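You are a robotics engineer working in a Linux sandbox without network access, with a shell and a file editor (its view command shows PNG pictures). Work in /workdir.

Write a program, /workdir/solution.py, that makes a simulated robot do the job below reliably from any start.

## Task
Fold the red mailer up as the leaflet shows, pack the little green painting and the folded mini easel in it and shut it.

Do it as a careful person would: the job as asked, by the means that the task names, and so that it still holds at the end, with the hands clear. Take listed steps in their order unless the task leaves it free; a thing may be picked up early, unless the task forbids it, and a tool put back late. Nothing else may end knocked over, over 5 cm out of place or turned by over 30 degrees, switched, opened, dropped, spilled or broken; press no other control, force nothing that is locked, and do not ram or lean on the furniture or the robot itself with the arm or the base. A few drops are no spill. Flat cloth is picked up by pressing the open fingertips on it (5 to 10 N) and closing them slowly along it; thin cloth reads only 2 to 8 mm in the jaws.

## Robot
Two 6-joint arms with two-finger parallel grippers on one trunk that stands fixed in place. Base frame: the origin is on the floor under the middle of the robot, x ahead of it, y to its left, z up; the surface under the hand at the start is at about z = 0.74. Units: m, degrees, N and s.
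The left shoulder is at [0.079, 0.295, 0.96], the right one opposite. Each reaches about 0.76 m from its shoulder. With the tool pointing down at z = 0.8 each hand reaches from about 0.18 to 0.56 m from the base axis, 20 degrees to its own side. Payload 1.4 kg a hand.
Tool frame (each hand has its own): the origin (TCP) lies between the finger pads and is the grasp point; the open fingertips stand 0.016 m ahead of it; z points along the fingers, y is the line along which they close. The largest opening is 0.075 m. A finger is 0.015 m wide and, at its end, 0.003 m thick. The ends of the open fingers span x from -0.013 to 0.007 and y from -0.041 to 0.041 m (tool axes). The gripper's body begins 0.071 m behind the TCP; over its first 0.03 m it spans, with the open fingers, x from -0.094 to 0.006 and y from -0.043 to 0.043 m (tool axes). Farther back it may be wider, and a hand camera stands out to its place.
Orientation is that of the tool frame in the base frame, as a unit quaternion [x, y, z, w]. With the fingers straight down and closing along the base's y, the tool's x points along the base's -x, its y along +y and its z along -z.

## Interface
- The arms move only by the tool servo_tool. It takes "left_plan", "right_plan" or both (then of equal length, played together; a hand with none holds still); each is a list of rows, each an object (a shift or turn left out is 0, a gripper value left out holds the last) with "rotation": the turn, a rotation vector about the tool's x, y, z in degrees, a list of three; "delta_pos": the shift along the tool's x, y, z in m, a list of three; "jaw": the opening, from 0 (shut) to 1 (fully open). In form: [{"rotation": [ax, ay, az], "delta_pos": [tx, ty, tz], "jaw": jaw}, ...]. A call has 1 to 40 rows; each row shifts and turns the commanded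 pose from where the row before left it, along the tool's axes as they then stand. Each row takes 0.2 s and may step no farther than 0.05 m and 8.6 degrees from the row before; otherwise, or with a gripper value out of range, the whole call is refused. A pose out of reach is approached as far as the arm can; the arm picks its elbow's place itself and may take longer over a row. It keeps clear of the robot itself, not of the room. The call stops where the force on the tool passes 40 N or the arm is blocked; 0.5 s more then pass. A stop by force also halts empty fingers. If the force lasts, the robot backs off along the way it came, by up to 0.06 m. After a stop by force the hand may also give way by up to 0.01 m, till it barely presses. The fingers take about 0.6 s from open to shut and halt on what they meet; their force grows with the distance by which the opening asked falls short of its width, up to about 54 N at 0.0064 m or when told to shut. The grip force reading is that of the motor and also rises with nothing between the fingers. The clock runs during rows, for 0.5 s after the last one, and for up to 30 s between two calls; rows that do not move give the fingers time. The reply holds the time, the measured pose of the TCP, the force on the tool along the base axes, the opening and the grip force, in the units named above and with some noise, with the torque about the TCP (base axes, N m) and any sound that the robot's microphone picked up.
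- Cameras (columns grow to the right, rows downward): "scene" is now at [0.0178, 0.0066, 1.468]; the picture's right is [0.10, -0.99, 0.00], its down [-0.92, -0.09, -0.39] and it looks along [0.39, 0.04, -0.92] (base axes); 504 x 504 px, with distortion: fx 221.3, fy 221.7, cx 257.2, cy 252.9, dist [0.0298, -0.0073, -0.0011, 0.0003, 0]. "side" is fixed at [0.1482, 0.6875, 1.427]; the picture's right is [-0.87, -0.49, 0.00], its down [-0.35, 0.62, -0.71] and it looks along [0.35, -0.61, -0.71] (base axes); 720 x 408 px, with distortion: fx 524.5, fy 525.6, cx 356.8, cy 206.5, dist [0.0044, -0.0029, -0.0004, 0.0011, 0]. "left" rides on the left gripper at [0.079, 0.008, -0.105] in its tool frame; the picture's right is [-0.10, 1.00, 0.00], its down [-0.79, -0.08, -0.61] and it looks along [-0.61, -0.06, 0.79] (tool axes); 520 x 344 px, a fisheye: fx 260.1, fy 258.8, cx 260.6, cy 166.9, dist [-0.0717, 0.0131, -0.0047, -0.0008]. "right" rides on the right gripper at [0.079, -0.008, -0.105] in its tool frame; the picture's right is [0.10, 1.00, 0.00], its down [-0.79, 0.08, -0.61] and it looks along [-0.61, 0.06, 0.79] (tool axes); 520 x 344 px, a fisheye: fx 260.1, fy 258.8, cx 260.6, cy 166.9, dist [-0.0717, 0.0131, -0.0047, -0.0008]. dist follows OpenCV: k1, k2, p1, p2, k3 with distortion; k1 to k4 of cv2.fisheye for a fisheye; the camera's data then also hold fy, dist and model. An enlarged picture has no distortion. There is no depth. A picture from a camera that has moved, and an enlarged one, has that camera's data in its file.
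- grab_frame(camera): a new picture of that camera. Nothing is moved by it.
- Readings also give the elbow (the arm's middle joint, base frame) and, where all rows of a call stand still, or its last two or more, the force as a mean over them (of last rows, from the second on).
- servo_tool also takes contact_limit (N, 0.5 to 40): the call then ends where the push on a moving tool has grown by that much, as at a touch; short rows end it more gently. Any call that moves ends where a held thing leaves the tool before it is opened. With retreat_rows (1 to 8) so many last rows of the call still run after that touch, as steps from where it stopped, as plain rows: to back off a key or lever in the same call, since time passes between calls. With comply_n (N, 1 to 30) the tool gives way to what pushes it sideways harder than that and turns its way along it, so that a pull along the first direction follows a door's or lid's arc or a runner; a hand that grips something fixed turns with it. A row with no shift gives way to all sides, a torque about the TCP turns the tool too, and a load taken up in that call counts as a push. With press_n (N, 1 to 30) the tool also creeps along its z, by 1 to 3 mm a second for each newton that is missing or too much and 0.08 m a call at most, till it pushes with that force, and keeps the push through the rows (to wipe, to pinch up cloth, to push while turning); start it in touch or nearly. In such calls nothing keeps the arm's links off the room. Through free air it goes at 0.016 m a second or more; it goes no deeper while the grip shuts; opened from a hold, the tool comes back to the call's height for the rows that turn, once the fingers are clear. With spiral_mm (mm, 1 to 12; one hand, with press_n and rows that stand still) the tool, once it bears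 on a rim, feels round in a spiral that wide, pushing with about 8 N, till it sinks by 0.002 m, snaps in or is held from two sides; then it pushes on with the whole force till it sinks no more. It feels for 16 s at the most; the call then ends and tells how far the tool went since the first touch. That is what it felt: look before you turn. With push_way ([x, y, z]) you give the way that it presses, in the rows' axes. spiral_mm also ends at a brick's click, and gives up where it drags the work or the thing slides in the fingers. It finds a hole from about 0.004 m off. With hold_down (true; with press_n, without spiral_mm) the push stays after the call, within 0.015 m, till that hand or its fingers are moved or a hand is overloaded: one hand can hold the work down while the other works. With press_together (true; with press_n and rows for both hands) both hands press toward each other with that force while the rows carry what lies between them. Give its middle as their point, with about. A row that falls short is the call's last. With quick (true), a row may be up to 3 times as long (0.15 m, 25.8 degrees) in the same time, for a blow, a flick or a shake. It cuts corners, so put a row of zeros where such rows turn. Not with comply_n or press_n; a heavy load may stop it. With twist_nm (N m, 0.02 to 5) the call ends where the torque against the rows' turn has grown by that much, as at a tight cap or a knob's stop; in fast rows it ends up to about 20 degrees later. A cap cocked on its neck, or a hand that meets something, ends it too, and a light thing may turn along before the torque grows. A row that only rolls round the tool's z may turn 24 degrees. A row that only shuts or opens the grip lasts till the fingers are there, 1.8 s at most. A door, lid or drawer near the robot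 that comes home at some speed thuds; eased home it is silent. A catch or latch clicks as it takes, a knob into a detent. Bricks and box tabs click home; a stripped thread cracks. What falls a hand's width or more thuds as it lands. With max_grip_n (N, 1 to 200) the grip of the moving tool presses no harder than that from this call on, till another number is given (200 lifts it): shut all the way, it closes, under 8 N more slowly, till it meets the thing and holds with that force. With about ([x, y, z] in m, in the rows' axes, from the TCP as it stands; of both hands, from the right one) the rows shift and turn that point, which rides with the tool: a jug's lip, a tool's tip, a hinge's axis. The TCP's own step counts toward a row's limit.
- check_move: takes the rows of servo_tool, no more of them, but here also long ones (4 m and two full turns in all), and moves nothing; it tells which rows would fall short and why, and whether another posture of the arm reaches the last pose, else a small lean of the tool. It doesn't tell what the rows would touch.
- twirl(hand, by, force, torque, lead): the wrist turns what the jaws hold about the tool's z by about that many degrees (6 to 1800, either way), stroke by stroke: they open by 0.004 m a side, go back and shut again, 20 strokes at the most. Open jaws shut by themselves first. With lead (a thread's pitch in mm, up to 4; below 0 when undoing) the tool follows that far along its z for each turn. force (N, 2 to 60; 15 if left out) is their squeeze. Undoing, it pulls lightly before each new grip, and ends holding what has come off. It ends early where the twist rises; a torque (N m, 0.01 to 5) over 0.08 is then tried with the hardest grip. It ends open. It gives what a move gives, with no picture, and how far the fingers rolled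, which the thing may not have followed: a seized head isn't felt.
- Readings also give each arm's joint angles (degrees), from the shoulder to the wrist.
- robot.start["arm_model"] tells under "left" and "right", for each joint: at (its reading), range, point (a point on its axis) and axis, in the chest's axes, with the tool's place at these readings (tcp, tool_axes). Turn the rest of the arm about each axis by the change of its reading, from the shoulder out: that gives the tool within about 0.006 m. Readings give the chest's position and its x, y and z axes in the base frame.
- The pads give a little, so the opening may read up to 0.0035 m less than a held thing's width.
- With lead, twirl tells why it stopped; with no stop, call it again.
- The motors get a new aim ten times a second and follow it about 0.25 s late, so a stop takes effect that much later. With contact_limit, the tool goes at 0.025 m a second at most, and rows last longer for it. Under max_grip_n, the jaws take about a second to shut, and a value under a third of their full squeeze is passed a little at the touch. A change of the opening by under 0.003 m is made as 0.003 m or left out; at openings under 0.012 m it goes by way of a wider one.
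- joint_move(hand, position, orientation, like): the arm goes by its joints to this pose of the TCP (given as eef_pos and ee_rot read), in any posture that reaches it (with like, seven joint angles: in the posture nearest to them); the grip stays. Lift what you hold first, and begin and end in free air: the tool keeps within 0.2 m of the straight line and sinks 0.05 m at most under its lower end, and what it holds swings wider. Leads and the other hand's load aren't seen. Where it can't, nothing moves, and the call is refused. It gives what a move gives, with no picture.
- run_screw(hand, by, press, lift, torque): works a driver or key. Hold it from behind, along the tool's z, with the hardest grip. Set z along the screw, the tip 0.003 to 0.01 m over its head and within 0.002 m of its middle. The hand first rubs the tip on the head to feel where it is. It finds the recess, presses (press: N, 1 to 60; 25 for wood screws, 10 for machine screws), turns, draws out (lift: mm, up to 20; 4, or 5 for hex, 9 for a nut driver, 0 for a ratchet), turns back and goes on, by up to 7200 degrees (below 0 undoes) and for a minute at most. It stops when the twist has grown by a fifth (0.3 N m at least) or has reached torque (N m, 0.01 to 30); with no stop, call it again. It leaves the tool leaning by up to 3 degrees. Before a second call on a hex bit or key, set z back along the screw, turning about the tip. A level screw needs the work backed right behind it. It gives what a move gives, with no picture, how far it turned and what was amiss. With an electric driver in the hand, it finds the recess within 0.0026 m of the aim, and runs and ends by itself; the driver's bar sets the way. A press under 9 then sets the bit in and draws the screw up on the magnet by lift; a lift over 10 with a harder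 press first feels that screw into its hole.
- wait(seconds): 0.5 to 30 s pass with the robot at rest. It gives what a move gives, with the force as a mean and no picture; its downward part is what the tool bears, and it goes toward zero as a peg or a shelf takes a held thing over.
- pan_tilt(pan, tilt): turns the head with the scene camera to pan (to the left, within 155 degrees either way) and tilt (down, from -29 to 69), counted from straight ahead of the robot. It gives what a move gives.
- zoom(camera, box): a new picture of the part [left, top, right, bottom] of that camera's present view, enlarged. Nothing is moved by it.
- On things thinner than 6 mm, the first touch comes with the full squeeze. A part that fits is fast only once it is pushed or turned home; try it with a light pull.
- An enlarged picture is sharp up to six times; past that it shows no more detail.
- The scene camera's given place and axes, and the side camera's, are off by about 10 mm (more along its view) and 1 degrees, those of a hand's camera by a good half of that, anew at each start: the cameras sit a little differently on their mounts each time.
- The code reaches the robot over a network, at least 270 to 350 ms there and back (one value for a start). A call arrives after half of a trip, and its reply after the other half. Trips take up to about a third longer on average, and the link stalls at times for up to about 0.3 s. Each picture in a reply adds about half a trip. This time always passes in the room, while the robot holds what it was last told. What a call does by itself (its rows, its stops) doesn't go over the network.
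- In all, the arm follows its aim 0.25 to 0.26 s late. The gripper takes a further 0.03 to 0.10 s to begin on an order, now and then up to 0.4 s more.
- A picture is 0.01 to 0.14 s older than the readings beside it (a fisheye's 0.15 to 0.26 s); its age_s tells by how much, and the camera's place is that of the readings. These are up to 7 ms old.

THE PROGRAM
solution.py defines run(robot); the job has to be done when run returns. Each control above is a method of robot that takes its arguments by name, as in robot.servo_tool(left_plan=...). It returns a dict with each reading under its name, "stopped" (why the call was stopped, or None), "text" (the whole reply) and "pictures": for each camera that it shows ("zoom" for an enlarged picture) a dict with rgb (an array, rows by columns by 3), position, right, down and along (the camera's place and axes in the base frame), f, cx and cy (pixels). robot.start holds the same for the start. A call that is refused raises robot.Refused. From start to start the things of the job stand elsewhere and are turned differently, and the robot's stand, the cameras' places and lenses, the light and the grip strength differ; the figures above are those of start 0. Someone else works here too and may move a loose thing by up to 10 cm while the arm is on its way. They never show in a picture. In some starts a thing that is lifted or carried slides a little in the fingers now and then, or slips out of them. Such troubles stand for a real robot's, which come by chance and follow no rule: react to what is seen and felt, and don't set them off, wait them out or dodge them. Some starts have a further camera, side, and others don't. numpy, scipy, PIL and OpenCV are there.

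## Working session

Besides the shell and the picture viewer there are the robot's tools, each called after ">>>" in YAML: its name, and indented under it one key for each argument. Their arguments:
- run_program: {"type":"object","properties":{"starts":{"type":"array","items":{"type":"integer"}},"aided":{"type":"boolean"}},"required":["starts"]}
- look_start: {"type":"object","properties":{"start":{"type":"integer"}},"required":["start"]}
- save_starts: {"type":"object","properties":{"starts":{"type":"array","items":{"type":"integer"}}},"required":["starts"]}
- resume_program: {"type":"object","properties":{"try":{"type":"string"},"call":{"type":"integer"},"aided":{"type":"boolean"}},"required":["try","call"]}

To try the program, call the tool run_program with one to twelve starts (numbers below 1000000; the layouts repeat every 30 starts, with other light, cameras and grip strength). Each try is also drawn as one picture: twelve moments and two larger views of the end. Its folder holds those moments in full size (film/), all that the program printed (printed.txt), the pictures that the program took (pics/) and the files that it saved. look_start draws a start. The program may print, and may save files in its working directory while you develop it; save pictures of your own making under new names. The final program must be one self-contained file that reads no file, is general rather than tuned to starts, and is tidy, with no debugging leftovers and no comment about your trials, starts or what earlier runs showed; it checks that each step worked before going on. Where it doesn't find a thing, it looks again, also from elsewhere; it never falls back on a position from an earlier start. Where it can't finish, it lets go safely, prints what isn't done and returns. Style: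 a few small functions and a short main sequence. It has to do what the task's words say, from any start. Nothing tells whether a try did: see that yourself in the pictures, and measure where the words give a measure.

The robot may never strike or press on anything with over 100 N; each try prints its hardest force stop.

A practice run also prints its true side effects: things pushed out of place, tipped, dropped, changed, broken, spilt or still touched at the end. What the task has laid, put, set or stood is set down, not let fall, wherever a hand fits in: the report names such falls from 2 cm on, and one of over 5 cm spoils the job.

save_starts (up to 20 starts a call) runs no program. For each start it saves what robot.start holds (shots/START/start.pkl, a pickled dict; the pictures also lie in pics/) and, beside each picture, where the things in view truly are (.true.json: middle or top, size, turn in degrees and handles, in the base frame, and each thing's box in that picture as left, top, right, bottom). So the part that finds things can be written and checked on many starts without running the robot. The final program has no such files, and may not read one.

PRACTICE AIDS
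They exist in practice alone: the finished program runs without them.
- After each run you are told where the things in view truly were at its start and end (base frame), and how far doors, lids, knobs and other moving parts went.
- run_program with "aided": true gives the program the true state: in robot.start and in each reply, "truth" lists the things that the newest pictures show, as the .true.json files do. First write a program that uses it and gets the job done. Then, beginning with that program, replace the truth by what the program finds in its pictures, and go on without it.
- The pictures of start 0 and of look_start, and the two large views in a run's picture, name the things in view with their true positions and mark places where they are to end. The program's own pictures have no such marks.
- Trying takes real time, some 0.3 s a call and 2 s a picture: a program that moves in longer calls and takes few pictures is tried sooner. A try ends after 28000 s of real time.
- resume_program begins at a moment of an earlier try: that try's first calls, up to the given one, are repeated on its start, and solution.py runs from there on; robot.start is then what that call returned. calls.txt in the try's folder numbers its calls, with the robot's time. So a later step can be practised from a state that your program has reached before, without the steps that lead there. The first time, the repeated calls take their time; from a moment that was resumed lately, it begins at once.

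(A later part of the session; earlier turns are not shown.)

```bash
cd /workdir; cat src/i_goods.py src/j_drag.py dev/harness.py dev/g1.py dev/f1.py dev/v.py
```

```text
# ---------------------------------------------------------------- moving the goods

def reaching(at, pitch, heading, **more):
    """Fingers pitched down along a heading, with the camera under them and their lowest corner at `at`."""
    z = cos(pitch) * cos(heading), cos(pitch) * sin(heading), -sin(pitch)
    return goal(at, z, -UP, point=(6, 0, 0), **more)


def locate(rig, item):
    """Where an item lies, seen from the head or else from the right hand."""
    arm = rig.right
    for heading in (None, 30, 0, -30):
        if heading is None:
            centre, half, camera = (480, -130), 370, "scene"
            view = rig.overhead(centre, half)
        else:
            centre, half, camera = arm.points[0][:2] + 480 * np.array([cos(heading), sin(heading)]), 240, arm.name
            rig.fly({arm: reaching((*centre, TABLE + 260), 70, heading, gap=FULL_GAP)}, rest=2)
            view = rig.hand_view(arm)
        place = item.find(view, rig.tints[camera], centre, half)
        if place is not None:
            return place
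    raise Failed(f"the {item.name} is nowhere to be seen")


def hovering(arm, g):
    return replace(g, at=g.at + 70 * UP - 15 * unit((g.at - arm.points[0]) * [1, 1, 0]))


def plan_grasp(arm, place):
    """The grip on an item lying there that is as square and as central as the arm's reach allows."""
    radial = arm.bearing(place[:3, 3])
    along = radial + wrap(yaw_of(place) - radial, 180)
    ways = [(abs(askew) + short + abs(53 - pitch) / 4, askew, short, pitch)
            for askew in range(-50, 51, 10) for short in (0, 12, 24, 32) for pitch in (53, 48, 65, 80)]
    for _, askew, short, pitch in sorted(ways):
        g = reaching(place[:3, 3] - short * np.array([cos(along), sin(along), 0]), pitch, along + askew, gap=FULL_GAP)
        if arm.reaches(g, hovering(arm, g)):
            return g
    raise Failed("the thing lies out of reach")


def pick(rig, item):
    """Take an item up in the right hand, just clear of the table."""
    arm = rig.right
    place = locate(rig, item)
    log(item.name, 'scene', place[:2, 3], round(yaw_of(place)), round(item.score, 2))
    for _ in range(3):
        rig.fly({arm: hovering(arm, plan_grasp(arm, place))}, rest=2)
        expected, place = place, item.find(rig.hand_view(arm), rig.tints[arm.name], place[:3, 3], 130)
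        if place is None:
            raise Failed(f"the {item.name} is no longer where it was")
        log(item.name, 'hand', place[:2, 3], round(yaw_of(place)), round(item.score, 2))
        if np.linalg.norm((place - expected)[:3, 3]) < 15:
            break
    g = plan_grasp(arm, place)
    rig.play({arm: [g.raised(35), g.raised(3), replace(g, push=-3 * UP)]}, 10)
    rig.grip(arm, 0, 7)
    rig.grip(arm, 0, 25)
    log('gap', arm.gap, arm.force, apply(arm.true_pose(), TIP) - g.at)
    rig.play({arm: [arm.goal.raised(22)]}, 8)
    check_held(arm, item)
    return g


def check_held(arm, item):
    if arm.gap < item.width / 2:
        raise Failed(f"the {item.name} is not in the hand")


def set_down(rig, item, g):
    """Lower the held item till it rests, and draw the fingers up off it."""
    arm = rig.right
    rig.play({arm: [g.raised(8), replace(g, push=-3 * UP)]}, 10)
    check_held(arm, item)
    log('down', arm.gap, arm.force, apply(arm.true_pose(), TIP) - g.at)
    rig.grip(arm, min(FULL_GAP, arm.gap + 10))
    rig.play({arm: [arm.goal.raised(90)]}, 15)


def put_aside(rig, item, spot):
    arm = rig.right
    g = pick(rig, item)
    g = reaching((*spot, TABLE), np.degrees(np.arcsin(-g.R[2, 2])), arm.bearing(spot))
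    rig.fly({arm: g.raised(22)})
    set_down(rig, item, g)
    park(rig, arm)


def pack(rig, item):
    arm = rig.right
    pick(rig, item)
    g = reaching((item.berth, 1, CARD), 53, 90).moved(rig.box)
    rig.fly({arm: replace(g, at=apply(rig.box, (150, 1, 28)))})
    rig.play({arm: [replace(g, at=apply(rig.box, (135, 1, 80))), g.raised(74)]}, 25)
    check_held(arm, item)
    set_down(rig, item, g)
    park(rig, arm)


# ---------------------------------------------------------------- making room

def choose_work_place(rig):
    """Where the blank is to lie: between the table's near edge, also given, and what stands behind."""
    grid = level_grid((500, WORK_PLACE[1, 3]), 380, 4)[:, 65:-65]
    rgb = rig.overhead(grid.mean((0, 1)), 380).plan(grid)
    bare = np.linalg.norm(tint(cv2.blur(rgb, (3, 3))) - rig.tints["scene"], axis=-1) < 0.1
    free = cv2.medianBlur(np.uint8(bare | (redness(rgb) > 0.1)), 7).mean(1) > 0.85
    blocked, middle = grid[~free, 0, 0], apply(rig.box, BLANK_MIDDLE)[0]
    near, far = blocked[blocked < middle - 120].max(initial=0), blocked[blocked > middle + 120].min(initial=900)
    log('near', near, 'far', far)
    place = WORK_PLACE.copy()
    place[0, 3] = np.clip(max(min(place[0, 3], far - 300), near + 100), 365, 450)
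    return place, near


def trail(box, handle, shift, turn):
    """The way to pull a point of the blank for it to trail toward a shift and turn, and what is left."""
    points, middle = [apply(box, handle)], apply(box, BLANK_MIDDLE)
    for _ in range(8):
        lever = np.cross(UP, points[-1] - middle)
        step = shift + np.radians(turn) * lever
        step /= max(1, np.linalg.norm(step) / 18)
        turned = lever @ step / (GYRATION ** 2 + lever @ lever)
        moved = step - turned * lever
        middle, shift, turn = middle + moved, shift - moved, turn - np.degrees(turned)
        points.append(points[-1] + step)
    return points, np.hypot(np.linalg.norm(shift), GYRATION * np.radians(turn))


def plan_drag(rig, shift, turn, edge):
    """The arm and the goals of the best pull within reach."""
    handles = [BLANK_MIDDLE + CARD * UP + 25 * unit(shift) @ rig.box[:3, :3]]
    handles += [(*(panel.outline.min(0) + panel.outline.max(0)) / 2, CARD) for panel in PANELS.values()]
    for points, _ in sorted((trail(rig.box, handle, shift, turn) for handle in handles), key=lambda way: way[1]):
        push = 3 * unit(points[-1] - points[0]) - 7 * UP
        for arm in sorted(rig.arms, key=lambda arm: np.linalg.norm(points[-1] - arm.points[1])):
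            goals = [reaching(point, 78, arm.bearing(point), push=push) for point in points]
            if np.min(points, 0)[0] > edge + 30 and arm.reaches(goals[0].raised(60), goals[-1].raised(60), *goals):
                return arm, goals
    raise Failed("the mailer lies out of reach")


def drag_blank(rig, place, edge):
    """Slide the blank to its place under the fingertips: first along, then round."""
    for _ in range(16):
        look(rig, lost=True)
        shift, turn = apply(place, BLANK_MIDDLE) - apply(rig.box, BLANK_MIDDLE), wrap(yaw_of(place) - yaw_of(rig.box))
        log('drag', shift[:2].round(), round(turn), end=' ')
        if np.linalg.norm(shift) < 12 and abs(turn) < 3.5:
            return
        arm, goals = plan_drag(rig, 1.25 * shift, 1.25 * turn * (np.linalg.norm(shift) < 70), edge)
        rig.fly({arm: goals[0].raised(60)})
        rig.play({arm: [goals[0].raised(6), replace(goals[0], push=-7 * UP)]}, 12)
        rig.play({arm: goals}, 20)
        log(arm.name[0], apply(inverse(rig.box), goals[0].at)[:2].round(), (goals[-1].at - goals[0].at)[:2].round(), 'lag', (apply(arm.true_pose(), TIP) - arm.goal.at).round(), arm.force[2])
        rig.play({arm: [goals[-1].raised(60)]}, 20)
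        park(rig, arm)
    raise Failed("the mailer does not slide to where both hands can fold it")


def make_room(rig):
    """Put the goods aside and bring the blank square before the robot."""
    for item, y in ((PAINTING, -420), (EASEL, -330)):
        put_aside(rig, item, (max(400, rig.box[0, 3] - 50), y))
    save(rig, 'aside')
    drag_blank(rig, *choose_work_place(rig))
import pickle,glob,os
np.set_printoptions(precision=1,suppress=True,linewidth=200)
TN={'front wall':'front','back wall':'back','lid':'lid','tuck flap':'flap'}
def tname(n):
    n=n[11:];return TN.get(n) or n.replace(' wall top',' top').replace(' wall','').replace('lid wing','wing')
def short(n): return ''.join(w[0] for w in n.split()) if ' ' in n else n
def truth_of(r):
    t=r.get('truth') or []
    if isinstance(t,dict): t=t.get('things',t)
    return {x['name']:x for x in t}
_play=Rig.play
def _p(s,*a,**k):
    n=len(s.heard)
    try: return _play(s,*a,**k)
    finally:
        for l in s.heard[n:].split('\n'):
            if any(w in l.lower() for w in('reach','stopped in','click','thud','sound','heard','crack','left the')): print('   >>',l[:170])
Rig.play=_p
def real(rig): return type(rig.robot).__name__!='Sim'
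def zoom_at(rig,cam,at=(0,20,50),r=190):
    p=rig.cams[cam];C=np.array([p['right'],p['down'],p['along']])@(apply(rig.box,at)-np.array(p['position'])*1000)
    c=C[:2]/C[2]*p['f']+[p['cx'],p['cy']];w=r*p['f']/C[2];h=w*(1 if cam=='scene' else .7)
    return rig.robot.zoom(camera=cam,box=[c[0]-w,c[1]-h,c[0]+w,c[1]+h])
def true_state(rig,reply=None):
    if not real(rig):
        B=rig.robot.body('base');return planar(*B[:2,3],np.degrees(np.arctan2(B[1,0],B[0,0])),740),rig.robot.angles(),0
    T=truth_of(reply or rig.robot.wait(seconds=.5));m=T.get('red mailer')
    return (planar(*np.array(m['centre'][:2])*1000,m['yaw'],740) if m else rig.box),{tname(n):t['now'] for n,t in T.items() if 'now' in t and 'red' in n},m and m['tilt']
def note(rig,tag,cam=None,**k):
    hs=' '.join('%s%s f%s g%.1f'%(a.name[0].upper(),(rig.tip(a)-rig.aim(a).at).round().astype(int),(rig.box[:3,:3].T@a.force*[a.side,1,1]).round().astype(int),a.gap) for a in rig.arms)
    if not real(rig): return rig.robot.note(tag+(' '+hs if tag[-1]=='*' else ''))
    r=None
    for c in (cam or '').split(): r=zoom_at(rig,c,**k) if c in('scene','side') else rig.robot.grab_frame(camera=c)
    B,A,tilt=true_state(rig,r);D=inverse(rig.box)@B
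    print(tag,'| box %.0f %.0f y%.0f t%s |'%(*D[:2,3],unspin(D[:3,:3])[2],tilt),' '.join('%s=%.0f'%(short(n),A[n]) for n in CREASES if abs(A.get(n,0))>1.5),'|',hs)
def true_look(rig):
    B,A,_=true_state(rig,zoom_at(rig,'scene') if real(rig) else None);rig.box=B;rig.angles.update(A)
def save(rig,tag=''):
    if not real(rig): return
    r=rig.robot.wait(seconds=.5)
    pickle.dump(({k:v for k,v in vars(rig).items() if k not in('robot','left','right','arms')},[dict(vars(a),goal=vars(a.goal)) for a in rig.arms]),open('/workdir/tmp/s2_%s_%s.pkl'%(r['t'],r['right_eef_pos'][0]),'wb'));open('saved.txt','a').write('SAVED %s %s\n'%(tag,r['t']))
def load(robot):
    st=dict(robot.start);s0=pickle.load(open('/workdir/shots/14/start.pkl','rb'))
    class R: start={**s0,**st,**({'pictures':s0['pictures']} if st['t'] else {})}
    rig=Rig(R);rig.robot=robot
    if not real(rig): look(rig);return rig
    if st['t']==0: rig.cams=st['pictures'];return rig
    f=min(sorted(glob.glob('/workdir/tmp/s[t2]_*.pkl'),key=os.path.getmtime)[::-1],key=lambda f:abs(float(f.split('_')[1])-st['t'])+1000*abs(float(f.split('_')[2][:-4])-st['right_eef_pos'][0]))
    S=pickle.load(open(f,'rb'))
    if 'st_' in f:
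        rig.box=pose(S['B'][:3,:3],S['B'][:3,3]*1000);rig.cams={'scene':S['sc'],'side':S['side']}
        for a in rig.arms: a.offsets=np.degrees(S['dq'][a.name]);a.shift=S['db'][a.name]*1000;a.anchor();T=S['cmd'][a.name];a.command=pose(T[:3,:3],T[:3,3]*1000)
    else:
        vars(rig).update(S[0])
        for a,v in zip(rig.arms,S[1]): vars(a).update(v);a.goal=Goal(**a.goal)
    return rig
def log(*a,**k): print(*[round(float(x),2) if isinstance(x,(float,np.floating)) else x for x in a],**k)
def true_look(rig,tag=''):
    if not real(rig):
        B,A,_=true_state(rig);rig.box=B;rig.angles.update(A);return
    z=rig.robot.zoom;got=[]
    class P:
        def zoom(s,**k): got.append(z(**k));return got[-1]
    rob,rig.robot=rig.robot,P();v=rig.overhead(apply(rig.box,(0,130,0)),275);rig.robot=rob
    B,A,tilt=true_state(rig,got[0]);before=rig.box,dict(rig.angles)
    if tilt is not None: rig.box=rig.W@B
    rig.angles.update(A);rig.looks=getattr(rig,'looks',0)+1
    v.rgb=v.rgb.astype('u1');pickle.dump((tag,vars(v),before,(rig.box,dict(rig.angles),tilt),[vars(a) for a in rig.arms if 0],[a.true_pose() for a in rig.arms]),open('look_%02d.pkl'%rig.looks,'wb'))
    D=inverse(before[0])@rig.box
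    print(tag,'| box %.0f %.0f y%.0f t%s |'%(*D[:2,3],yaw_of(D),tilt),' '.join('%s=%.0f'%(short(n),A[n]) for n in A if abs(A[n]-before[1][n])>2.5),'| g %.1f %.1f'%(rig.right.gap,rig.left.gap))
note=lambda *a,**k:0
def run(robot):
    rig=Rig(robot);L,R=rig.left,rig.right;rig.cams=robot.start['pictures']
    find_blank(rig);rig.cams['scene']=rig.head;rig.W=rig.box@inverse(true_state(rig)[0])
    for a in rig.arms: calibrate(rig,a)
    save(rig,'cal');make_room(rig);save(rig,'room')
    rig.W=rig.box@inverse(true_state(rig)[0])
    for a in rig.arms: calibrate(rig,a)
    rise(rig,L,R);save(rig,'cal2')
    S=[(crease_ear,a,e) for a in (R,L) for e in (1,-1)]+[(lip,L),(crease_wall,R,1),(crease_wall,R,-1),(lip,R,True),(pinch_front,R),(hold_ears,L),(let_go_front,R),(raise_side,R),(roll_side,R),(seat,R),(hold_side,R),(let_go_ears,L),(raise_side,L),(roll_side,L),(seat,L),(rise,L),(let_go_side,R),(park,R),(pack,PAINTING),(pack,EASEL),(hold_lid,L),(crease_wing,R),(let_go,L),(crease_wing,L),(let_go_wing,R),(crease_flap,R),(rise,R),(hold_top,R),(let_go_wing,L),(tuck,L),(rise,R)]
    try:
        for f,*a in S: f(rig,*a);true_look(rig,f.__name__);save(rig,f.__name__)
    except Failed as e: print('FAILED',f.__name__,e)
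def run(robot):
    rig=load(robot);L,R=rig.left,rig.right
    try:
        for f,*a in STEPS(L,R): look(rig);f(rig,*a);save(rig,f.__name__)
    except Failed as e: print('FAILED',e)
import pickle,json,glob,sys,time
for f in sorted(glob.glob('/workdir/src/*.py')): exec(compile(open(f).read(),f,'exec'))
np.set_printoptions(precision=1,suppress=True,linewidth=200)
def shot(k):
    st=pickle.load(open(f'/workdir/shots/{k}/start.pkl','rb'));T={}
    for f in glob.glob(f'/workdir/shots/{k}/pics/*.true.json'):
        t=json.load(open(f));t=t.get('things',t) if isinstance(t,dict) else t
        T.update({x['name']:x for x in t})
    return st,T
def show(ims,cols,out='/workdir/tmp/a.png'):
    ims=[np.clip(i,0,255).astype('u1') for i in ims];ims+=[ims[0]*0]*(-len(ims)%cols)
    cv2.imwrite(out,np.vstack([np.hstack(ims[i:i+cols]) for i in range(0,len(ims),cols)])[...,::-1])
def label(im,t):
    im=np.ascontiguousarray(np.clip(im,0,255).astype('u1'));cv2.putText(im,str(t),(3,14),0,.5,(0,0,255),1);return im
def pic(f):
    d=json.load(open(f[:-4]+'.json'));d=d.get('camera',d) if isinstance(d.get('camera'),dict) else d;d['rgb']=cv2.imread(f)[...,::-1];return d
def overlay(v,box,angles,k=1):
    im=cv2.resize(v.rgb,None,fx=k,fy=k).clip(0,255).astype('u1')
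    for T,p in zip(panel_poses(box,angles),PANELS.values()):
        o=np.vstack([np.linspace(a,b,6) for a,b in panel_sides(p)])
        cv2.polylines(im,[np.int32(((v.pixels(apply(T,np.insert(o,2,1.4,1)))+.5)*k-.5)*16)],True,(0,255,255),1,cv2.LINE_AA,4)
    return im
FLAT=dict.fromkeys(CREASES,0.)
def sub(f,a,b):
    s=open(f).read();assert a in s,(f,a);open(f,'w').write(s.replace(a,b))
def old_rig(k,t):
    class R: start=shot(k%30)[0]
    rig=Rig(R);rig.nominal={a.name:a.mount for a in rig.arms}
    S=pickle.load(open(sorted(glob.glob(f'/workdir/tmp/s2_{t}_*'))[-1],'rb'));vars(rig).update(S[0])
    for a,v in zip(rig.arms,S[1]): vars(a).update(v)
    return rig
def hand_pic(rig,f):
    a=rig.right if 'right' in f else rig.left;v=View(pic(f))
    q=a.solve(v.pose@inverse(rig.nominal[a.name]),np.array((0,40,100,45,90,0.)))[0];v.pose=a.true_pose(q)@a.mount;return v
```

```bash
cd /workdir; cat dev/chor.py; cat dev/t1.py tmp/k.py dev/kin.py
```

```text
U, V = np.eye(3)[:2]
def on(panel, point, **angles):
    return apply(folded({n: angles.get(n.split()[-1], 0) for n in CREASES})[panel], point)

def rise(rig,*arms,z=120):
    rig.both({a:[rig.aim(a).raised(4)] for a in arms},pace=7)
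    up={a:rig.aim(a).raised(max(0,z-rig.aim(a).at[2])) for a in arms}
    rig.both({a:[g] for a,g in up.items()},pace=40)
    rig.travel({a:goal((210,-30,170),(-.3,0,-1),gap=g.gap) for a,g in up.items()})

def hold_down(rig,arm,u,v):
    g=goal((u,v,2),z=(-.6,0,-1),x=U)
    rig.go(arm,g.raised(90),g.raised(20),pace=40);rig.go(arm,g.raised(3),replace(g,push=-22*UP),pace=8)

def swing(hinge,v,a,r,lean,radial=0,along=0,z=0,gap=0.):
    out=U*cos(a)+UP*sin(a);on_=UP*cos(a)-U*sin(a)
    return goal((hinge,v,z)+r*out,(-sin(lean),max(v,0)/300,-cos(lean)),push=along*on_-radial*out,point=(0,2+gap/2,0),gap=gap)

def pry(rig,arm,hinge,edge,v,tilt=-5,N=10):
    r=edge-hinge;g=swing(hinge,v,0,r+6,tilt)
    rig.go(arm,g.raised(90),g.raised(20),pace=40)
    rig.go(arm,g.raised(5),replace(g,push=-7*UP),swing(hinge,v,0,r,tilt,13,-7),pace=5)
    rig.go(arm,*[swing(hinge,v,a,r,tilt-.4*a,N,1) for a in range(5,51,5)],pace=8);note(rig,'arc')
    rig.go(arm,swing(hinge,v,45,r+15,-8),swing(hinge,v,15,r+15,10),pace=15)

def crease_ear(rig,arm,end):
    v=82*end;other=rig.other(arm)
    hold_down(rig,other,25,v)
    pry(rig,arm,85,137,v)
    rig.go(arm,swing(85,v,4,60,25),swing(85,v,6,44,25),*[swing(85,v,a,40,25,z=a/35) for a in range(20,181,20)],swing(85,v,180,40,25,0,4,5),pace=12);note(rig,'flat')
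    rig.go(arm,*[swing(85,v,a,40,25,z=5) for a in range(160,59,-25)],pace=25);rise(rig,arm,other);note(rig,'ear','side')

def on_ear(end,a,spot,gap,press=0,off=0,drag=0):
    p=on('right back ear',(*spot,1.4),back=a,ear=94)
    out=unit((p-(0,56.5,1.4))*[0,1,1]);flip=np.array([1,end,1]);pitch=np.interp(a,(0,60),(42,30))
    return goal((p+off*out)*flip,(-cos(pitch),.09*(gap>0),-sin(pitch)),-UP,(drag*np.cross(U,out)-press*out)*flip,gap,point=(6,-end*(gap/2 if gap else np.interp(a,(50,70),(-5,5))),-22))

def crease_wall(rig,arm,end):
    def at(a,*k): return on_ear(end,a,(124,105),0,*k)
    other=rig.other(arm);hold_down(rig,other,35,0)
    rig.go(arm,at(0,0,15).raised(70),at(0,0,15),pace=30)
    rig.go(arm,at(0,3),*[at(a,5,0,2.5) for a in range(0,61,10)]);note(rig,'w60','side')
    rig.go(arm,*[at(a,5,0,2.5) for a in (70,80,90,97)]);note(rig,'w95','side')
    rig.go(arm,*[at(a,2) for a in (85,70,55)],at(42),at(42,0,15),pace=15)
    rise(rig,arm,other);note(rig,'wall')

def hold_ears(rig,arm):
    def at(a,*k): return on_ear(1,a,(103,112.5),62,*k)
    a=rig.angles['back']
    rig.go(arm,at(a,0,12).raised(60),at(a,0,12),pace=30);note(rig,'over','side',r=130)
    rig.go(arm,at(a,6),*[at(b,10,0,7*(b-a)/(92-a)) for b in np.linspace(a,92,9)],pace=7);note(rig,'drag','side',r=130)
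    g=at(92);g.at[1]=0
    rig.go(arm,replace(g,push=np.array([0,-5,-8.])),replace(g,push=np.array([0,-2,-26.])),pace=5);note(rig,'press','side',r=130)

def front_grip(a=90,gap=0.,r=32,push=(0,0,0),v=0):
    t=max(a,78)
    return goal(on('front',(48,-56.5-r,1.4),front=a)+V*v,(-.5,cos(t),-sin(t)),U,push,gap)

def pinch_front(rig,arm):
    a=rig.angles['front'];other=rig.other(arm)
    g=front_grip(a,40,42,v=-5)
    rig.go(arm,g.raised(90),g.raised(40),pace=40);rig.go(arm,g,pace=12);note(rig,'astride','side',r=130)
    rig.go(arm,front_grip(60,26,38),front_grip(75,14,34),front_grip(89,8),pace=7);note(rig,'up')
    rig.go(arm,front_grip(89),front_grip(89,push=-10*UP),rest=2);note(rig,'pinched','side',r=130)
    rise(rig,other)

def let_go_front(rig,arm):
    rig.go(arm,front_grip(89),front_grip(89,12),rest=2);note(rig,'loose');rig.go(arm,front_grip(89,12,75),pace=12);rise(rig,arm);note(rig,'left','side',r=130)

def lip(rig,arm,stay=False):
    other=rig.other(arm);hold_down(rig,other,45,15);pry(rig,arm,154,210.5,0);rise(rig,arm,*[other][stay:]);note(rig,'lip')

def straddle(at,gap,push=(0,0,0),pitch=25,lean=0):
    """inner fingertip at (u, z)"""
    return goal((at[0],-8,at[1]),(-sin(lean),sin(pitch)*cos(lean),-cos(pitch)*cos(lean)),push=push,gap=gap,point=(0,gap/2+1,0))

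def raise_side(rig,arm):
    def up(a,r=108): return straddle((88.2+r*cos(a)+3,r*sin(a)),np.interp(a,(40,90),(0,50)),pitch=np.interp(a,(40,90),(0,25)),lean=np.interp(a,(30,90),(35,0)))
    low=[straddle(p,0,pitch=0,lean=35) for p in ((222,3),(207,3),(200,14))]
    rig.go(arm,low[0].raised(90),low[0].raised(20),pace=40);rig.go(arm,*low,pace=6);note(rig,'under','side',at=(150,0,20),r=130)
    rig.go(arm,*[up(b) for b in range(20,91,10)]);note(rig,'up','side',r=130)

def roll_side(rig,arm):
    def over(f):
        r=np.interp(f,(0,45,90,150),(42,38,40,51));u=88.2-6.8*min(f,90)/90-r*sin(f)+3*cos(f)
        return straddle((u,60.4+r*cos(f)+3*sin(f)),50 if f<=90 else 90-u)
    rig.heard=''
    rig.go(arm,*[over(f) for f in (*range(15,91,15),*range(100,151,10))],straddle((64,9),26),straddle((74,11),16),straddle((84,13),0),pace=12,rest=4,max_grip_n=200);note(rig,'shut')

def seat(rig,arm):
    def at(z,gap,push=0): return goal((85,-8,z),(0,sin(25),-cos(25)),gap=gap,push=-push*UP)
    rig.heard=''
    rig.go(arm,at(13,0,15));rig.grip(arm,0,7);rig.go(arm,at(8,0,14),pace=3);note(rig,'down')
    rig.go(arm,at(9,0));rig.grip(arm,24);note(rig,'open')
    rig.go(arm,at(75,24),at(75,4),pace=15,rest=1);note(rig,'above')
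    rig.go(arm,at(65,4),at(64,4,25),pace=6,rest=2);note(rig,'pressed');rig.go(arm,at(65,4),at(80,4),pace=15);note(rig,'off');print('clicks',rig.heard.count('click'))

def hold_side(rig,arm):
    def at(z,gap,push=0): return goal((85,-8,z),(0,sin(25),-cos(25)),gap=gap,push=-push*UP)
    rig.go(arm,at(80,26),at(25,26),at(25,0),at(25,0,8),pace=12);note(rig,'held')

def let_go_side(rig,*arms):
    for arm in arms: rig.grip(arm,20)
    rig.both({a:[rig.aim(a).raised(70)] for a in arms},15);rise(rig,*arms);note(rig,'out')

def let_go_ears(rig,arm):
    rise(rig,arm);note(rig,'free','scene')

def sideways(at,pitch,yaw=0,**more):
    return goal(at,(-cos(pitch)*cos(yaw),cos(pitch)*sin(yaw),-sin(pitch)),-UP,**more)

def backed(g,by): return replace(g,at=g.at-by*g.R[:,2],push=np.zeros(3))

def hold_lid(rig,arm):
    g=sideways((66,57,105),30,gap=40)
    rig.travel({arm:backed(g,95)});rig.go(arm,g,pace=15);rig.go(arm,replace(g,gap=0),rest=2);rig.go(arm,replace(g,gap=0,push=-8*UP));note(rig,'lid held')

def let_go(rig,arm):
    g=replace(rig.aim(arm),gap=30,push=np.zeros(3));rig.grip(arm,30);rig.go(arm,g,backed(g,90),pace=15)

def pushing(panel,spot,force,off=0,**k):
    """place on the outer face of a lid panel, and the push"""
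    p=on(panel,(*spot,-off),back=90,**k)
    return p,force*(on(panel,(*spot,1-off),back=90,**k)-p)

def crease_wing(rig,arm):
    def at(a,force=3,off=1):
        p,f=pushing('right wing',(np.interp(a,(90,170),(116,106)),167),force*(a<130),off,wing=a);gap=min(56,66-p[1]) if a>90 else 56
        return sideways(p,26,push=f,gap=gap,point=(0,gap/2+1,0))
    rig.travel({arm:backed(at(0,0,18),35)});rig.go(arm,at(0,0,18),*[at(a) for a in range(0,91,15)]);note(rig,'w90')
    g=sideways((56,54,102),25)
    rig.go(arm,*[at(a) for a in (105,120,135,150)],g,replace(g,push=-8*UP),rest=2);note(rig,'w175','scene')

def let_go_wing(rig,arm):
    g=sideways((56,54,102),25,gap=20)
    rig.grip(arm,20);rig.go(arm,g,sideways((64,30,105),25,gap=75),sideways((100,30,120),28,gap=75),pace=12);note(rig,'wing')

def crease_flap(rig,arm):
    def at(a,force=7,off=2):
        p,f=pushing('flap',(25,268),force,off,flap=a);return sideways(p,40,-5,push=f)
    rig.travel({arm:backed(at(0,0,15),60)});rig.go(arm,at(0,0,15),at(0,0),*[at(a) for a in range(10,51,10)]);note(rig,'f50')
    rig.go(arm,*[at(a) for a in range(60,91,10)]);note(rig,'f90','scene')
    rig.go(arm,at(70,3),at(45,0),backed(at(45,0,20),60),pace=20);note(rig,'flap')

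def hold_front(rig,arm):
    rig.go(arm,front_grip(90,30,85),pace=40);rig.go(arm,front_grip(90,30),front_grip(),front_grip(push=-12*UP),pace=12,rest=2);note(rig,'front held')

def hold_top(rig,arm):
    g=sideways((85,-24,62),30,gap=36,point=(6,0,0))
    rig.travel({arm:backed(g,40).raised(30)});rig.go(arm,g.raised(10),g,replace(g,push=-22*UP),pace=8);note(rig,'top held')

def tuck(rig,arm):
    def hand(at,lean,gap,finger,push):
        R=spin(U*lean)
        return goal(at,R@(-cos(45),0,-sin(45)),R@-UP,push,gap,(6,finger*gap/2,0))
    def by_flap(lid,flap,N,off=0):
        p,f=pushing('flap',(-15,262),N,off,lid=lid,flap=flap)
        return hand(p,np.interp(flap,(60,116),(5,-12)),58,1,f)
    def by_both(lid,flap=116):
        p,g=pushing('flap',(-15,259),4,lid=lid,flap=flap);q,f=pushing('lid',(-15,np.interp(lid,(5,60),(200,185))),3,lid=lid);d=q-p
        return hand(q,np.degrees(np.arctan2(d[2],d[1])),np.linalg.norm(d),-1,f+g)
    def by_lid(lid,N):
        q,f=pushing('lid',(-15,185),N,lid=lid)
        return hand(q,-8,62,-1,f)
    a=rig.angles['flap'];g=by_flap(0,a,0,25)
    rig.travel({arm:replace(g,at=g.at+130*U)});rig.go(arm,g,pace=30)
    guide(rig,arm,by_flap(0,a,0),by_flap(7,80,2),by_flap(5,100,3),by_flap(0,116,4),*[by_both(k) for k in (5,17,30,42,52,60,69)])
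    rig.go(arm,by_lid(71,6),pace=6);note(rig,'shutting','left');o=rig.other(arm);g=rig.aim(o).raised(4);rig.go(o,g,backed(g,40),pace=8);note(rig,'free');rig.go(arm,by_lid(90,15),pace=6);note(rig,'shut','left')
    rise(rig,arm);note(rig,'off','scene')

def guide(rig,arm,*goals):
    bias=np.zeros(3)
    for g in goals:
        rig.go(arm,replace(g,at=g.at+bias),pace=8);e=rig.tip(arm)-g.at
        note(rig,'e%s'%e.round());bias=np.clip(bias-.8*e,-15,15)
import sys;sys.path.insert(0,'dev')
from sim import *
for f in ('src/d_rig.py','dev/harness.py','dev/chor.py'): exec(open(f).read())
exec(open('dev/v.py').read())
for f in ('dev/harness.py','dev/chor.py','dev/kin.py'): exec(open(f).read())
note=lambda *a,**k:0
seq=lambda L,R:[(park,L,R)]+[(crease_ear,a,e) for a in (R,L) for e in (1,-1)]+[(lip,L),(crease_wall,R,1),(crease_wall,R,-1),(lip,R,True),(pinch_front,R),(hold_ears,L),(let_go_front,R),(raise_side,R),(roll_side,R),(seat,R),(hold_side,R),(let_go_ears,L),(raise_side,L),(roll_side,L),(seat,L),(rise,L),(let_go_side,R),(hold_lid,L),(crease_wing,R),(let_go,L),(crease_wing,L),(let_go_wing,R),(crease_flap,R),(rise,R),(hold_top,R),(let_go_wing,L),(tuck,L)]
rig,out=record(seq)
for b in eval(sys.argv[1]): print(b,' '.join(f'{k}={v[0]}'+(str(v[1:2]).replace(' ','')[1:-2] if v[0]<0 else '') for k,v in margins(rig,out,b).items()))
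class Sim:
    """kinematics only"""
    class Refused(Exception): pass
    def __init__(s):
        s.start=pickle.load(open('/workdir/shots/14/start.pkl','rb'))
    def note(s,*a): pass
def record(seq,box=(390,0,-90)):
    """goals per step in the box frame"""
    rig=Rig(Sim());rig.box=planar(*box,740);rig.angles.update(front=44,back=35,flap=55);out=[];cur=['']
    def play(plans,pace,*a,**k):
        for i in range(max(map(len,plans.values()))):
            for arm,G in plans.items(): arm.goal=G[min(i,len(G)-1)]
            out.append((cur[0],{a.name:a.goal.moved(inverse(rig.box)) for a in rig.arms},[a.name for a in plans]))
    rig.play=play;rig.travel=lambda e:rig.both({a:[g] for a,g in e.items()});rig.grip=lambda a,g,f=0:g;rig.tip=lambda a,p=0:rig.aim(a).at
    for f,*a in seq(rig.left,rig.right): cur[0]=f.__name__;f(rig,*a)
    return rig,out
def margins(rig,out,box):
    B=planar(*box,740);q={};bad={};t=np.linspace(0,1,9)[:,None];r=np.repeat([62,62,50,50],9)
    for name,G,moved in out:
        for a in rig.arms:
            if a.name in moved or a.name not in q:
                q[a.name],ok=a.posture(G[a.name].moved(B));m=np.minimum(q[a.name]-a.limits[0],a.limits[1]-q[a.name])
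                if m.min()<5 or not ok: k=f'{name}.{a.name[0]}J{m.argmin()+1}';bad[k]=min(bad.get(k,(99,)),(round(m.min()) if ok else -1,tuple(int(x) for x in G[a.name].at)))
        P=[a.chain(q[a.name])[2] for a in rig.arms];Q=[np.vstack([p[i]*(1-t)+p[i+1]*t for i in (1,2,3,4)]) for p in P]
        d=(np.linalg.norm(Q[0][:,None]-Q[1][None],axis=2)-r[:,None]-r[None]).min()
        if d<10: bad[name+'.arms']=min(bad.get(name+'.arms',(99,)),(round(d),))
    return bad
```

```bash
cd /workdir; ls runs | tail -8; ls runs/065_start4; ./sv 065_start4; cat runs/065_start4/printed.txt; tail -30 runs/065_start4/calls.txt | cut -c1-200
```

```text
062_start7
063_start7
064_start2
064_start8
065_start10
065_start4
065_start8
065_start9
calls.txt
film
film.png
look_01.pkl
look_02.pkl
look_03.pkl
look_04.pkl
look_05.pkl
look_06.pkl
pics
printed.txt
saved.txt
solution.py
/workdir/runs/065_start4
cal:44 aside:69 room:96 cal2:137 crease_ear:150 crease_ear:163 crease_ear:176 crease_ear:189 lip:200 crease_wall:211 
cal 8 [ 1.4  0.9  0.1  1.8  1.8 -0.5 16.6 -3.5  2.2] 0.95
cal 8 [-1.3 -0.2  0.3  0.9 -0.2 -1.2 -0.4 -6.5 -1. ] 0.71
painting scene [ 417.9 -172.9] 144 0.72
painting hand [ 414.9 -175.9] 144 0.71
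gap 51.7 [-3.7  1.  10.6] [-1.4 -0.5 -1. ]
down 51.7 [-5.5  3.4 14. ] [-6.2  2.3 -2. ]
easel scene [689.1 -38.3] 12 0.78
easel hand [684.1 -39.3] 12 0.86
gap 47.2 [-6.5 -2.2  4.2] [-2.5  0.2 -3.7]
down 47.2 [-9.8  2.4 20.1] [-3.   0.1 -1.6]
near 280.0 far 812.0
drag [  12. -189.] -20 l [28. 52.] [   9. -145.] lag [-1.  5.  0.] 10.3
drag [   2. -103.] -18 l [28. 51.] [   1. -130.] lag [1. 7. 1.] 10.5
drag [ -6. -22.] -17 r [182.   6.] [-77. -16.] lag [-1. -0. -2.] 4.7
drag [21. -5.] -8 l [-147.    5.] [52.  5.] lag [-8. -0. -1.] 7.8
drag [-11.   1.] -2 cal 8 [ 1.5  0.5 -0.1  2.2  1.7 -0.2 17.9 -2.8 -0.4] 0.91
cal 8 [-1.5  0.1  0.1  1.  -0.  -1.1 -1.6 -6.5 -0.6] 0.88
crease_ear | box 0 0 y-0 t0 | rbe=91 | g 0.0 0.0
crease_ear | box -0 1 y-0 t0 | rfe=90 | g 0.0 0.0
crease_ear | box 0 0 y-0 t0 | lbe=91 | g 0.0 0.0
crease_ear | box -1 0 y-0 t0 | lfe=91 | g 0.0 0.0
lip | box 0 0 y-0 t0 | li=9 lt=2 | g 0.0 0.0
crease_wall | box 1 -2 y-2 t0 |  | g 0.0 0.0
   >> stopped in row 14 (left hand): the force on the tool passed its limit at 40 N (the readings are from after the stop); the commanded pose is now the measured one
FAILED crease_wall stopped in row 14 (left hand): the force on the tool passed its limit at 40 N (the readings are from after the stop); the commanded pose is now the measured one
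186 450.9 s servo_tool
187 456.8 s servo_tool
188 457.3 s zoom
189 458.8 s wait
190 463.4 s servo_tool
191 466.0 s servo_tool
192 468.1 s servo_tool
193 471.8 s servo_tool
194 475.1 s servo_tool
195 477.5 s servo_tool
196 479.6 s servo_tool
197 481.1 s servo_tool
198 486.9 s servo_tool
199 487.2 s zoom
200 488.7 s wait
201 493.4 s servo_tool
202 495.9 s servo_tool
203 501.1 s servo_tool
204 505.1 s servo_tool
205 507.4 s servo_tool
206 510.3 s servo_tool
207 512.5 s servo_tool
208 513.9 s servo_tool
209 519.7 s servo_tool
210 520.0 s zoom
211 521.7 s wait
212 526.4 s servo_tool
213 528.9 s servo_tool
214 533.9 s servo_tool
215 537.4 s servo_tool
```

View /workdir/start0/pics/000_side.png

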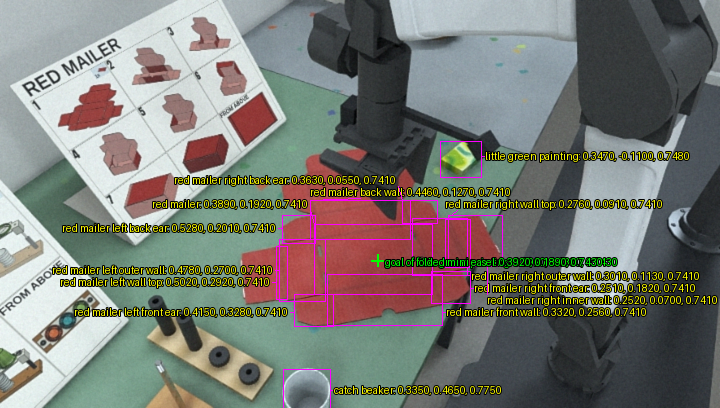

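```bash
cd /workdir; cat dev/sim.py
```

```text
"""Own rough physics model with the robot's interface."""
import re, mujoco, pickle, numpy as np, cv2, copy, collections
from scipy.spatial import ConvexHull
for f in ('a_geo','b_arm','c_model'): exec(open(f'/workdir/src/{f}.py').read())
np.set_printoptions(precision=1,suppress=True,linewidth=200)
def S(a): return ' '.join('%.6g'%x for x in np.ravel(a))
LIMIT={'front':95,'back':95,'lid':120,'flap':175,'ear':172,'wing':175,'outer':95,'top':100,'inner':125}
LEN={'front':170,'back':170,'lid':155,'flap':145,'ear':54,'wing':101,'outer':113,'top':107,'inner':107}
def finger_parts():
    sec=lambda z,t,x0:[(x,y,z) for x in (x0,6) for y in (0,t)]
    L=[(16,.8,-4.5),(15,1.8,-6),(-14,6.5,-35),(-33,14,-54),(-46,21,-76),(-52,22,-94),(-68,22,-94)]
    return [np.array(sum((sec(*L[i]) for i in ii),[]),float) for ii in ((0,1,2),(2,3),(3,4),(4,5,6))]
class Sim:
    class Refused(Exception): pass
    def __init__(s,box=(380,0,-90),angles={},seed=0,err=0.,my=1.0,mu=.9,items=True,verbose=True):
        rng=np.random.default_rng(seed);s.verbose=verbose
        st=pickle.load(open('/workdir/shots/14/start.pkl','rb'));s.st=st
        s.arms={h:Arm(h,st) for h in ('left','right')};s.meshes={}
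        def mesh(name,V,attr,col):
            V=np.array(V,float);s.meshes[name]=(V,ConvexHull(V).simplices,col);return f'<geom name="{name}" type="mesh" mesh="{name}" {attr}/>'
        def cyl(a,b,r):
            R=axes(np.subtract(b,a),[.3,.5,.1]);t=np.arange(0,360,36);c=np.c_[cos(t),sin(t),0*t]@R.T*r;return np.vstack([c+a,c+b])
        def cub(lo,hi): return [(x,y,z) for x in (lo[0],hi[0]) for y in (lo[1],hi[1]) for z in (lo[2],hi[2])]
        X='';act='';eq=''
        for h,a in s.arms.items():
            bit=2 if h=='left' else 4;c=f'contype="{bit}" conaffinity="{9+6-bit}" priority="1" friction="{mu}" mass="0.02"'
            H=h[0].upper();off=rng.normal(size=3)*err*[1,1,.5]
            X+=f'<body pos="{S(off/1000)}" gravcomp="1">'
            for i in range(6):
                k=np.degrees(STIFFNESS[i])/1000
                X+=f'<body gravcomp="1"><inertial pos="{S(a.points[i]/1000)}" mass=".2" diaginertia="1e-3 1e-3 1e-3"/><joint name="{h}{i}" pos="{S(a.points[i]/1000)}" axis="{S(a.axes[i])}" damping="{k*.06}" armature="{k*.0005}" frictionloss="{k*np.radians(FRICTION_LAG[i]+.04)*rng.uniform(1-.2*err,1+.2*err)}"/>'
                act+=f'<position joint="{h}{i}" kp="{k*(1-.1*(err>0))}"/>'
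                if i in (1,2,3,4): X+=mesh(f'{H}.link{i}',cyl(a.points[i],a.points[i+1],32),c,(200,200,200) if i<3 else (80,80,80))
            T=a.tool;q=Rotation.from_matrix(T[:3,:3]).as_quat()[[3,0,1,2]]
            X+=f'<body name="{h}" gravcomp="1" pos="{S(T[:3,3]/1000)}" quat="{S(q)}">'
            g=(90,90,90);y=8*-a.side
            X+=mesh(H+'.plate',cub((-94,-40,-90),(6,40,-68)),c,g)+mesh(H+'.motor',cyl((-44,0,-90),(-44,0,-195),29),c,g)+mesh(H+'.stalk',cub((-20,-7,-128),(80,7,-114)),c,g)+mesh(H+'.cam',cub((72,y-14,-132),(104,y+14,-100)),c,g)
            for k,n in ((1,'a'),(-1,'b')):
                X+=f'<body gravcomp="1"><joint name="{h}{n}" type="slide" axis="0 {k} 0" range="0 .0375" damping="400" armature="5"/>'+''.join(mesh(f'{H}.{n}{i}',V*[1,k,1],c,(60,70,110) if k>0 else (70,70,70)) for i,V in enumerate(finger_parts()))+'</body>'
            act+=f'<position joint="{h}a" kp="34000" forcerange="-108 108"/>';eq+=f'<joint joint1="{h}a" joint2="{h}b" solref=".004 1" solimp=".99 .999 .001"/>'
            X+='</body>'*8
        def panel(n):
            p=PANELS[n];o=p.outline.copy()
            if n=='base': o=o*[87/88.2,1]
            x=mesh(n,np.vstack([np.c_[o,np.full(len(o),z)] for z in (.05,CARD-.05)]),'contype="8" conaffinity="9" density="160" friction=".4"',(215,70,60))
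            if p.parent:
                x=f'<body name="{n}"><joint name="{n}" pos="{S(np.r_[p.pivot,CARD/2]/1000)}" axis="{p.outward[1]} {-p.outward[0]} 0" range="0 {LIMIT[n.split()[-1]]}" damping="{LEN[n.split()[-1]]*3e-5}" armature="2e-5" stiffness="1" solreflimit=".004 1"/>'+x
            return x+''.join(panel(c) for c in PANELS if PANELS[c].parent==n)+'</body>'
        X+=f'<body name="base" pos="{box[0]/1000} {box[1]/1000} .74" euler="0 0 {box[2]}"><freejoint name="box"/>'+panel('base')
        for side,k in (('right',1),('left',-1)): eq+=f'<connect name="{side}" body1="{side} inner" body2="base" anchor="{k*.213} 0 .0014" active="false" solref=".01 1"/>'
        if items:
            for n,sz,p in (('painting',(26,37.5,8.5),(.33,-.33)),('easel',(24,45,9),(.5,-.33))):
                X+=f'<body name="{n}" pos="{S(p)} {.74+sz[2]/1000}"><freejoint/>'+mesh(n,cub(-np.array(sz),sz),'contype="8" conaffinity="9" mass=".025" friction=".5"',(150,190,60))+'</body>'
        xml=f'''<mujoco><option timestep=".002" integrator="implicitfast" cone="elliptic" impratio="10" noslip_iterations="3"><flag multiccd="enable"/></option><default><geom solref=".004 1" solimp=".99 .999 .001"/></default>
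        <asset>{''.join(f'<mesh name="{n}" vertex="{S(v[0]/1000)}"/>' for n,v in s.meshes.items())}</asset>
        <worldbody><geom name="table" type="plane" size="1 1 1" pos="0 0 .74" friction=".4"/>{X}</worldbody><actuator>{act}</actuator><equality>{eq}</equality></mujoco>'''
        s.m=m=mujoco.MjModel.from_xml_string(xml);s.d=d=mujoco.MjData(m)
        i=m.joint('box').dofadr[0];m.dof_armature[i:i+6]=[.1]*3+[3e-4]*3;mujoco.mj_setConst(m,d)
        for side,k in (('right',1),('left',-1)): m.eq(side).data[3:6]=[k*.0814,0,.0014]
        s.jid=np.array([m.joint(n).id for n in CREASES]);s.qa=m.jnt_qposadr[s.jid]
        s.My=np.array([LEN[n.split()[-1]]*(1.15 if ' ' in n else 2.) for n in CREASES])*1e-3*my;s.rest=np.array([angles.get(n,0.) for n in CREASES],float);d.qpos[s.qa]=np.radians(s.rest)
        s.cmd={h:a.chain(a.zero)[0] for h,a in s.arms.items()};s.qc={h:a.zero.copy() for h,a in s.arms.items()};s.jaw={h:1. for h in s.arms}
        for i,h in enumerate(s.arms):
            d.ctrl[7*i+6]=.0375
            for n in 'ab': d.joint(h+n).qpos=.0375
        s.touch={};s.frames=[];s.sounds=[];s.creases();mujoco.mj_forward(m,d);s.start=dict(st,**s.reply())
    def creases(s):
        th=np.degrees(s.d.qpos[s.qa]);r=np.maximum(s.rest,(th-11.5)/1.72)
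        s.rest=r=np.minimum(r,(th+6.9)/(1-.6*.77))
        s.m.jnt_stiffness[s.jid]=s.My/np.radians(11.5+.77*r);s.m.qpos_spring[s.qa]=np.radians(r)
    def body(s,n): b=s.d.body(n);return pose(b.xmat.reshape(3,3),b.xpos*1000)
    def angles(s): return dict(zip(CREASES,np.degrees(s.d.qpos[s.qa])))
    def advance(s,T,target=None):
        d,m=s.d,s.m;a=d.ctrl.copy();n=int(round(T/.01));f=np.zeros(6)
        for i in range(n):
            if target is not None: d.ctrl[:]=a+(target-a)*(i+1)/n
            s.creases();mujoco.mj_step(m,d,5)
            if i%5==4:
                acc=collections.defaultdict(float)
                for j,(g1,g2) in enumerate(d.contact.geom):
                    if m.geom_priority[g1] or m.geom_priority[g2]:
                        mujoco.mj_contactForce(m,d,j,f);acc['|'.join(sorted([m.geom(g1).name,m.geom(g2).name]))]+=np.linalg.norm(f[:3])
                for k,v in acc.items(): s.touch[k]=max(s.touch.get(k,0),v)
                for side,k in (('right',1),('left',-1)):
                    e=m.eq(side).id
                    if not d.eq_active[e] and np.linalg.norm(apply(inverse(s.body('base'))@s.body(side+' inner'),[k*213,0,1.4])-[k*81.4,0,1.4])<2: d.eq_active[e]=1;s.sounds.append('click')
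    def reply(s):
        r={'t':s.d.time,'stopped':None,'text':' '.join(s.sounds)};s.sounds=[]
        for h,a in s.arms.items():
            q=a.zero+np.degrees([s.d.joint(f'{h}{i}').qpos[0] for i in range(6)]);T,A,P=a.chain(q)
            J=np.vstack([np.cross(A,T[:3,3]-P).T/1000,A.T]);i=7*(h=='right')
            r.update({h+'_eef_pos':T[:3,3]/1000,h+'_ee_rot':Rotation.from_matrix(T[:3,:3]).as_quat(),h+'_joint angles':np.insert(q,2,0),h+'_finger_gap':2*s.d.joint(h+'a').qpos[0],h+'_force':-np.linalg.lstsq(J.T,s.d.actuator_force[i:i+6],rcond=1e-3)[0][:3]})
        return r
    def wait(s,seconds): s.advance(seconds);return s.reply()
    def joint_move(s,hand,position,orientation,like=None):
        s.cmd[hand]=pose(Rotation.from_quat(orientation).as_matrix(),np.array(position)*1000);return s.wait(.3)
    def gap(s):
        t=np.linspace(0,1,9)[:,None];r=np.repeat([62,62,50,50],9);B=[]
        for h,a in s.arms.items():
            P=a.chain(s.qc[h])[2];B.append(np.vstack([P[i]*(1-t)+P[i+1]*t for i in (1,2,3,4)]))
        return (np.linalg.norm(B[0][:,None]-B[1][None],axis=2)-r[:,None]-r[None]).min()
    def servo_tool(s,left_plan=None,right_plan=None,max_grip_n=None):
        plans={h:p for h,p in (('left',left_plan),('right',right_plan)) if p}
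        for k in range(max(map(len,plans.values()))):
            c=s.d.ctrl.copy()
            for h,p in plans.items():
                r=dict({'delta_pos':[0,0,0],'rotation':[0,0,0]},**p[k]);a=s.arms[h];i=7*(h=='right');only='rotation' not in p[k]
                if max_grip_n: s.m.actuator_forcerange[i+6]=np.array([-2,2])*min(54,max_grip_n)
                assert np.linalg.norm(r['delta_pos'])<=.05 and np.linalg.norm(r['rotation'])<=8.6,r
                s.cmd[h]=s.cmd[h]@pose(spin(r['rotation']),np.array(r['delta_pos'])*1000);s.qc[h],ok=a.solve(s.cmd[h],s.qc[h])
                mg=np.minimum(s.qc[h]-a.limits[0],a.limits[1]-s.qc[h])
                if mg.min()<6: key=f'!{h}J{mg.argmin()+1}';s.touch[key]=max(s.touch.get(key,0),6-mg.min())
                c[i:i+6]=np.radians(s.qc[h]-a.zero);c[i+6]=r['jaw']*.0375-.003*(r['jaw']==0)
            g=s.gap()
            if g<10: s.touch['!arms']=max(s.touch.get('!arms',0),10-g)
            s.advance(.8 if only else .2,c)
        s.advance(.3);return s.reply()
    def state(s):
        B=s.body('base');sh=lambda n:''.join(w[0] for w in n.split()) if ' ' in n else n
        return 'box %.0f %.0f %.0f y%.0f t%.0f '%(*B[:2,3],B[2,3]-740,np.degrees(np.arctan2(B[1,0],B[0,0])),np.degrees(np.arccos(min(1,B[2,2]))))+' '.join('%s=%.0f'%(sh(n),a) for n,a in s.angles().items() if abs(a)>2)
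    def note(s,tag,draw=True):
        if s.verbose: print(f'{tag}: {s.state()} ::',' '.join('%s=%.0f'%(k.replace(' ','_'),v) for k,v in sorted(s.touch.items()) if v>.3 and not re.search(getattr(s,'quiet','^$'),k)))
        s.touch={}
        if draw and s.verbose: s.frames.append((tag,s.d.xpos.copy(),s.d.xmat.copy()))
    def draw(s,fr,eye,at,W=440,H=340,f=900):
        tag,xp,xm=fr;R=axes(np.subtract(at,eye),np.cross(np.subtract(at,eye),UP));C=inverse(pose(R,eye))
        img=np.full((H,W,3),(150,185,155),'u1');Z=np.zeros((H,W))
        for n,(V,F,col) in s.meshes.items():
            b=s.m.geom(n).bodyid[0];P=apply(C@pose(xm[b].reshape(3,3),xp[b]*1000),V)
            if n[2:] in('link1','link2') or P[:,2].min()<30: continue
            uv=P[:,:2]/P[:,2:]*f+[W/2,H/2]
            for t in F:
                lo=np.maximum(uv[t].min(0).astype(int),0);hi=np.minimum(uv[t].max(0).astype(int)+2,[W,H])
                if (hi<=lo).any(): continue
                N=unit(np.cross(P[t[1]]-P[t[0]],P[t[2]]-P[t[0]]));dd=N@P[t[0]]
                if abs(dd)<1: continue
                mk=np.zeros((hi-lo)[::-1],'u1');cv2.fillConvexPoly(mk,((uv[t]-lo)*16).astype('i4'),1,shift=4)
                yy,xx=np.mgrid[lo[1]:hi[1],lo[0]:hi[0]];iz=np.minimum(((xx-W/2)/f*N[0]+(yy-H/2)/f*N[1]+N[2])/dd,1/P[t,2].min())
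                z=Z[lo[1]:hi[1],lo[0]:hi[0]];k=(mk>0)&(iz>z);z[k]=iz[k]
                img[lo[1]:hi[1],lo[0]:hi[0]][k]=np.clip(np.array(col)*(.7+.45*np.sign(dd)*(N@unit([.5,.7,.5])))*(1+.08*(len(n)%3-1)),0,255)
        cv2.putText(img,tag,(4,14),0,.5,(0,0,0));return img
    def film(s,pick=None,eye=(-450,-250,420),at=(0,0,40),cols=4,W=380,H=290,f=620):
        fr=s.frames if pick is None else [s.frames[i] for i in pick] if not isinstance(pick,slice) else s.frames[pick]
        c=fr[0][1][s.m.body('base').id]*1000;im=[s.draw(x,c+eye,c+at,W,H,f) for x in fr];im+=[im[0]*0]*(-len(im)%cols)
        cv2.imwrite('/workdir/tmp/a.png',np.vstack([np.hstack(im[i:i+cols]) for i in range(0,len(im),cols)])[...,::-1])
```

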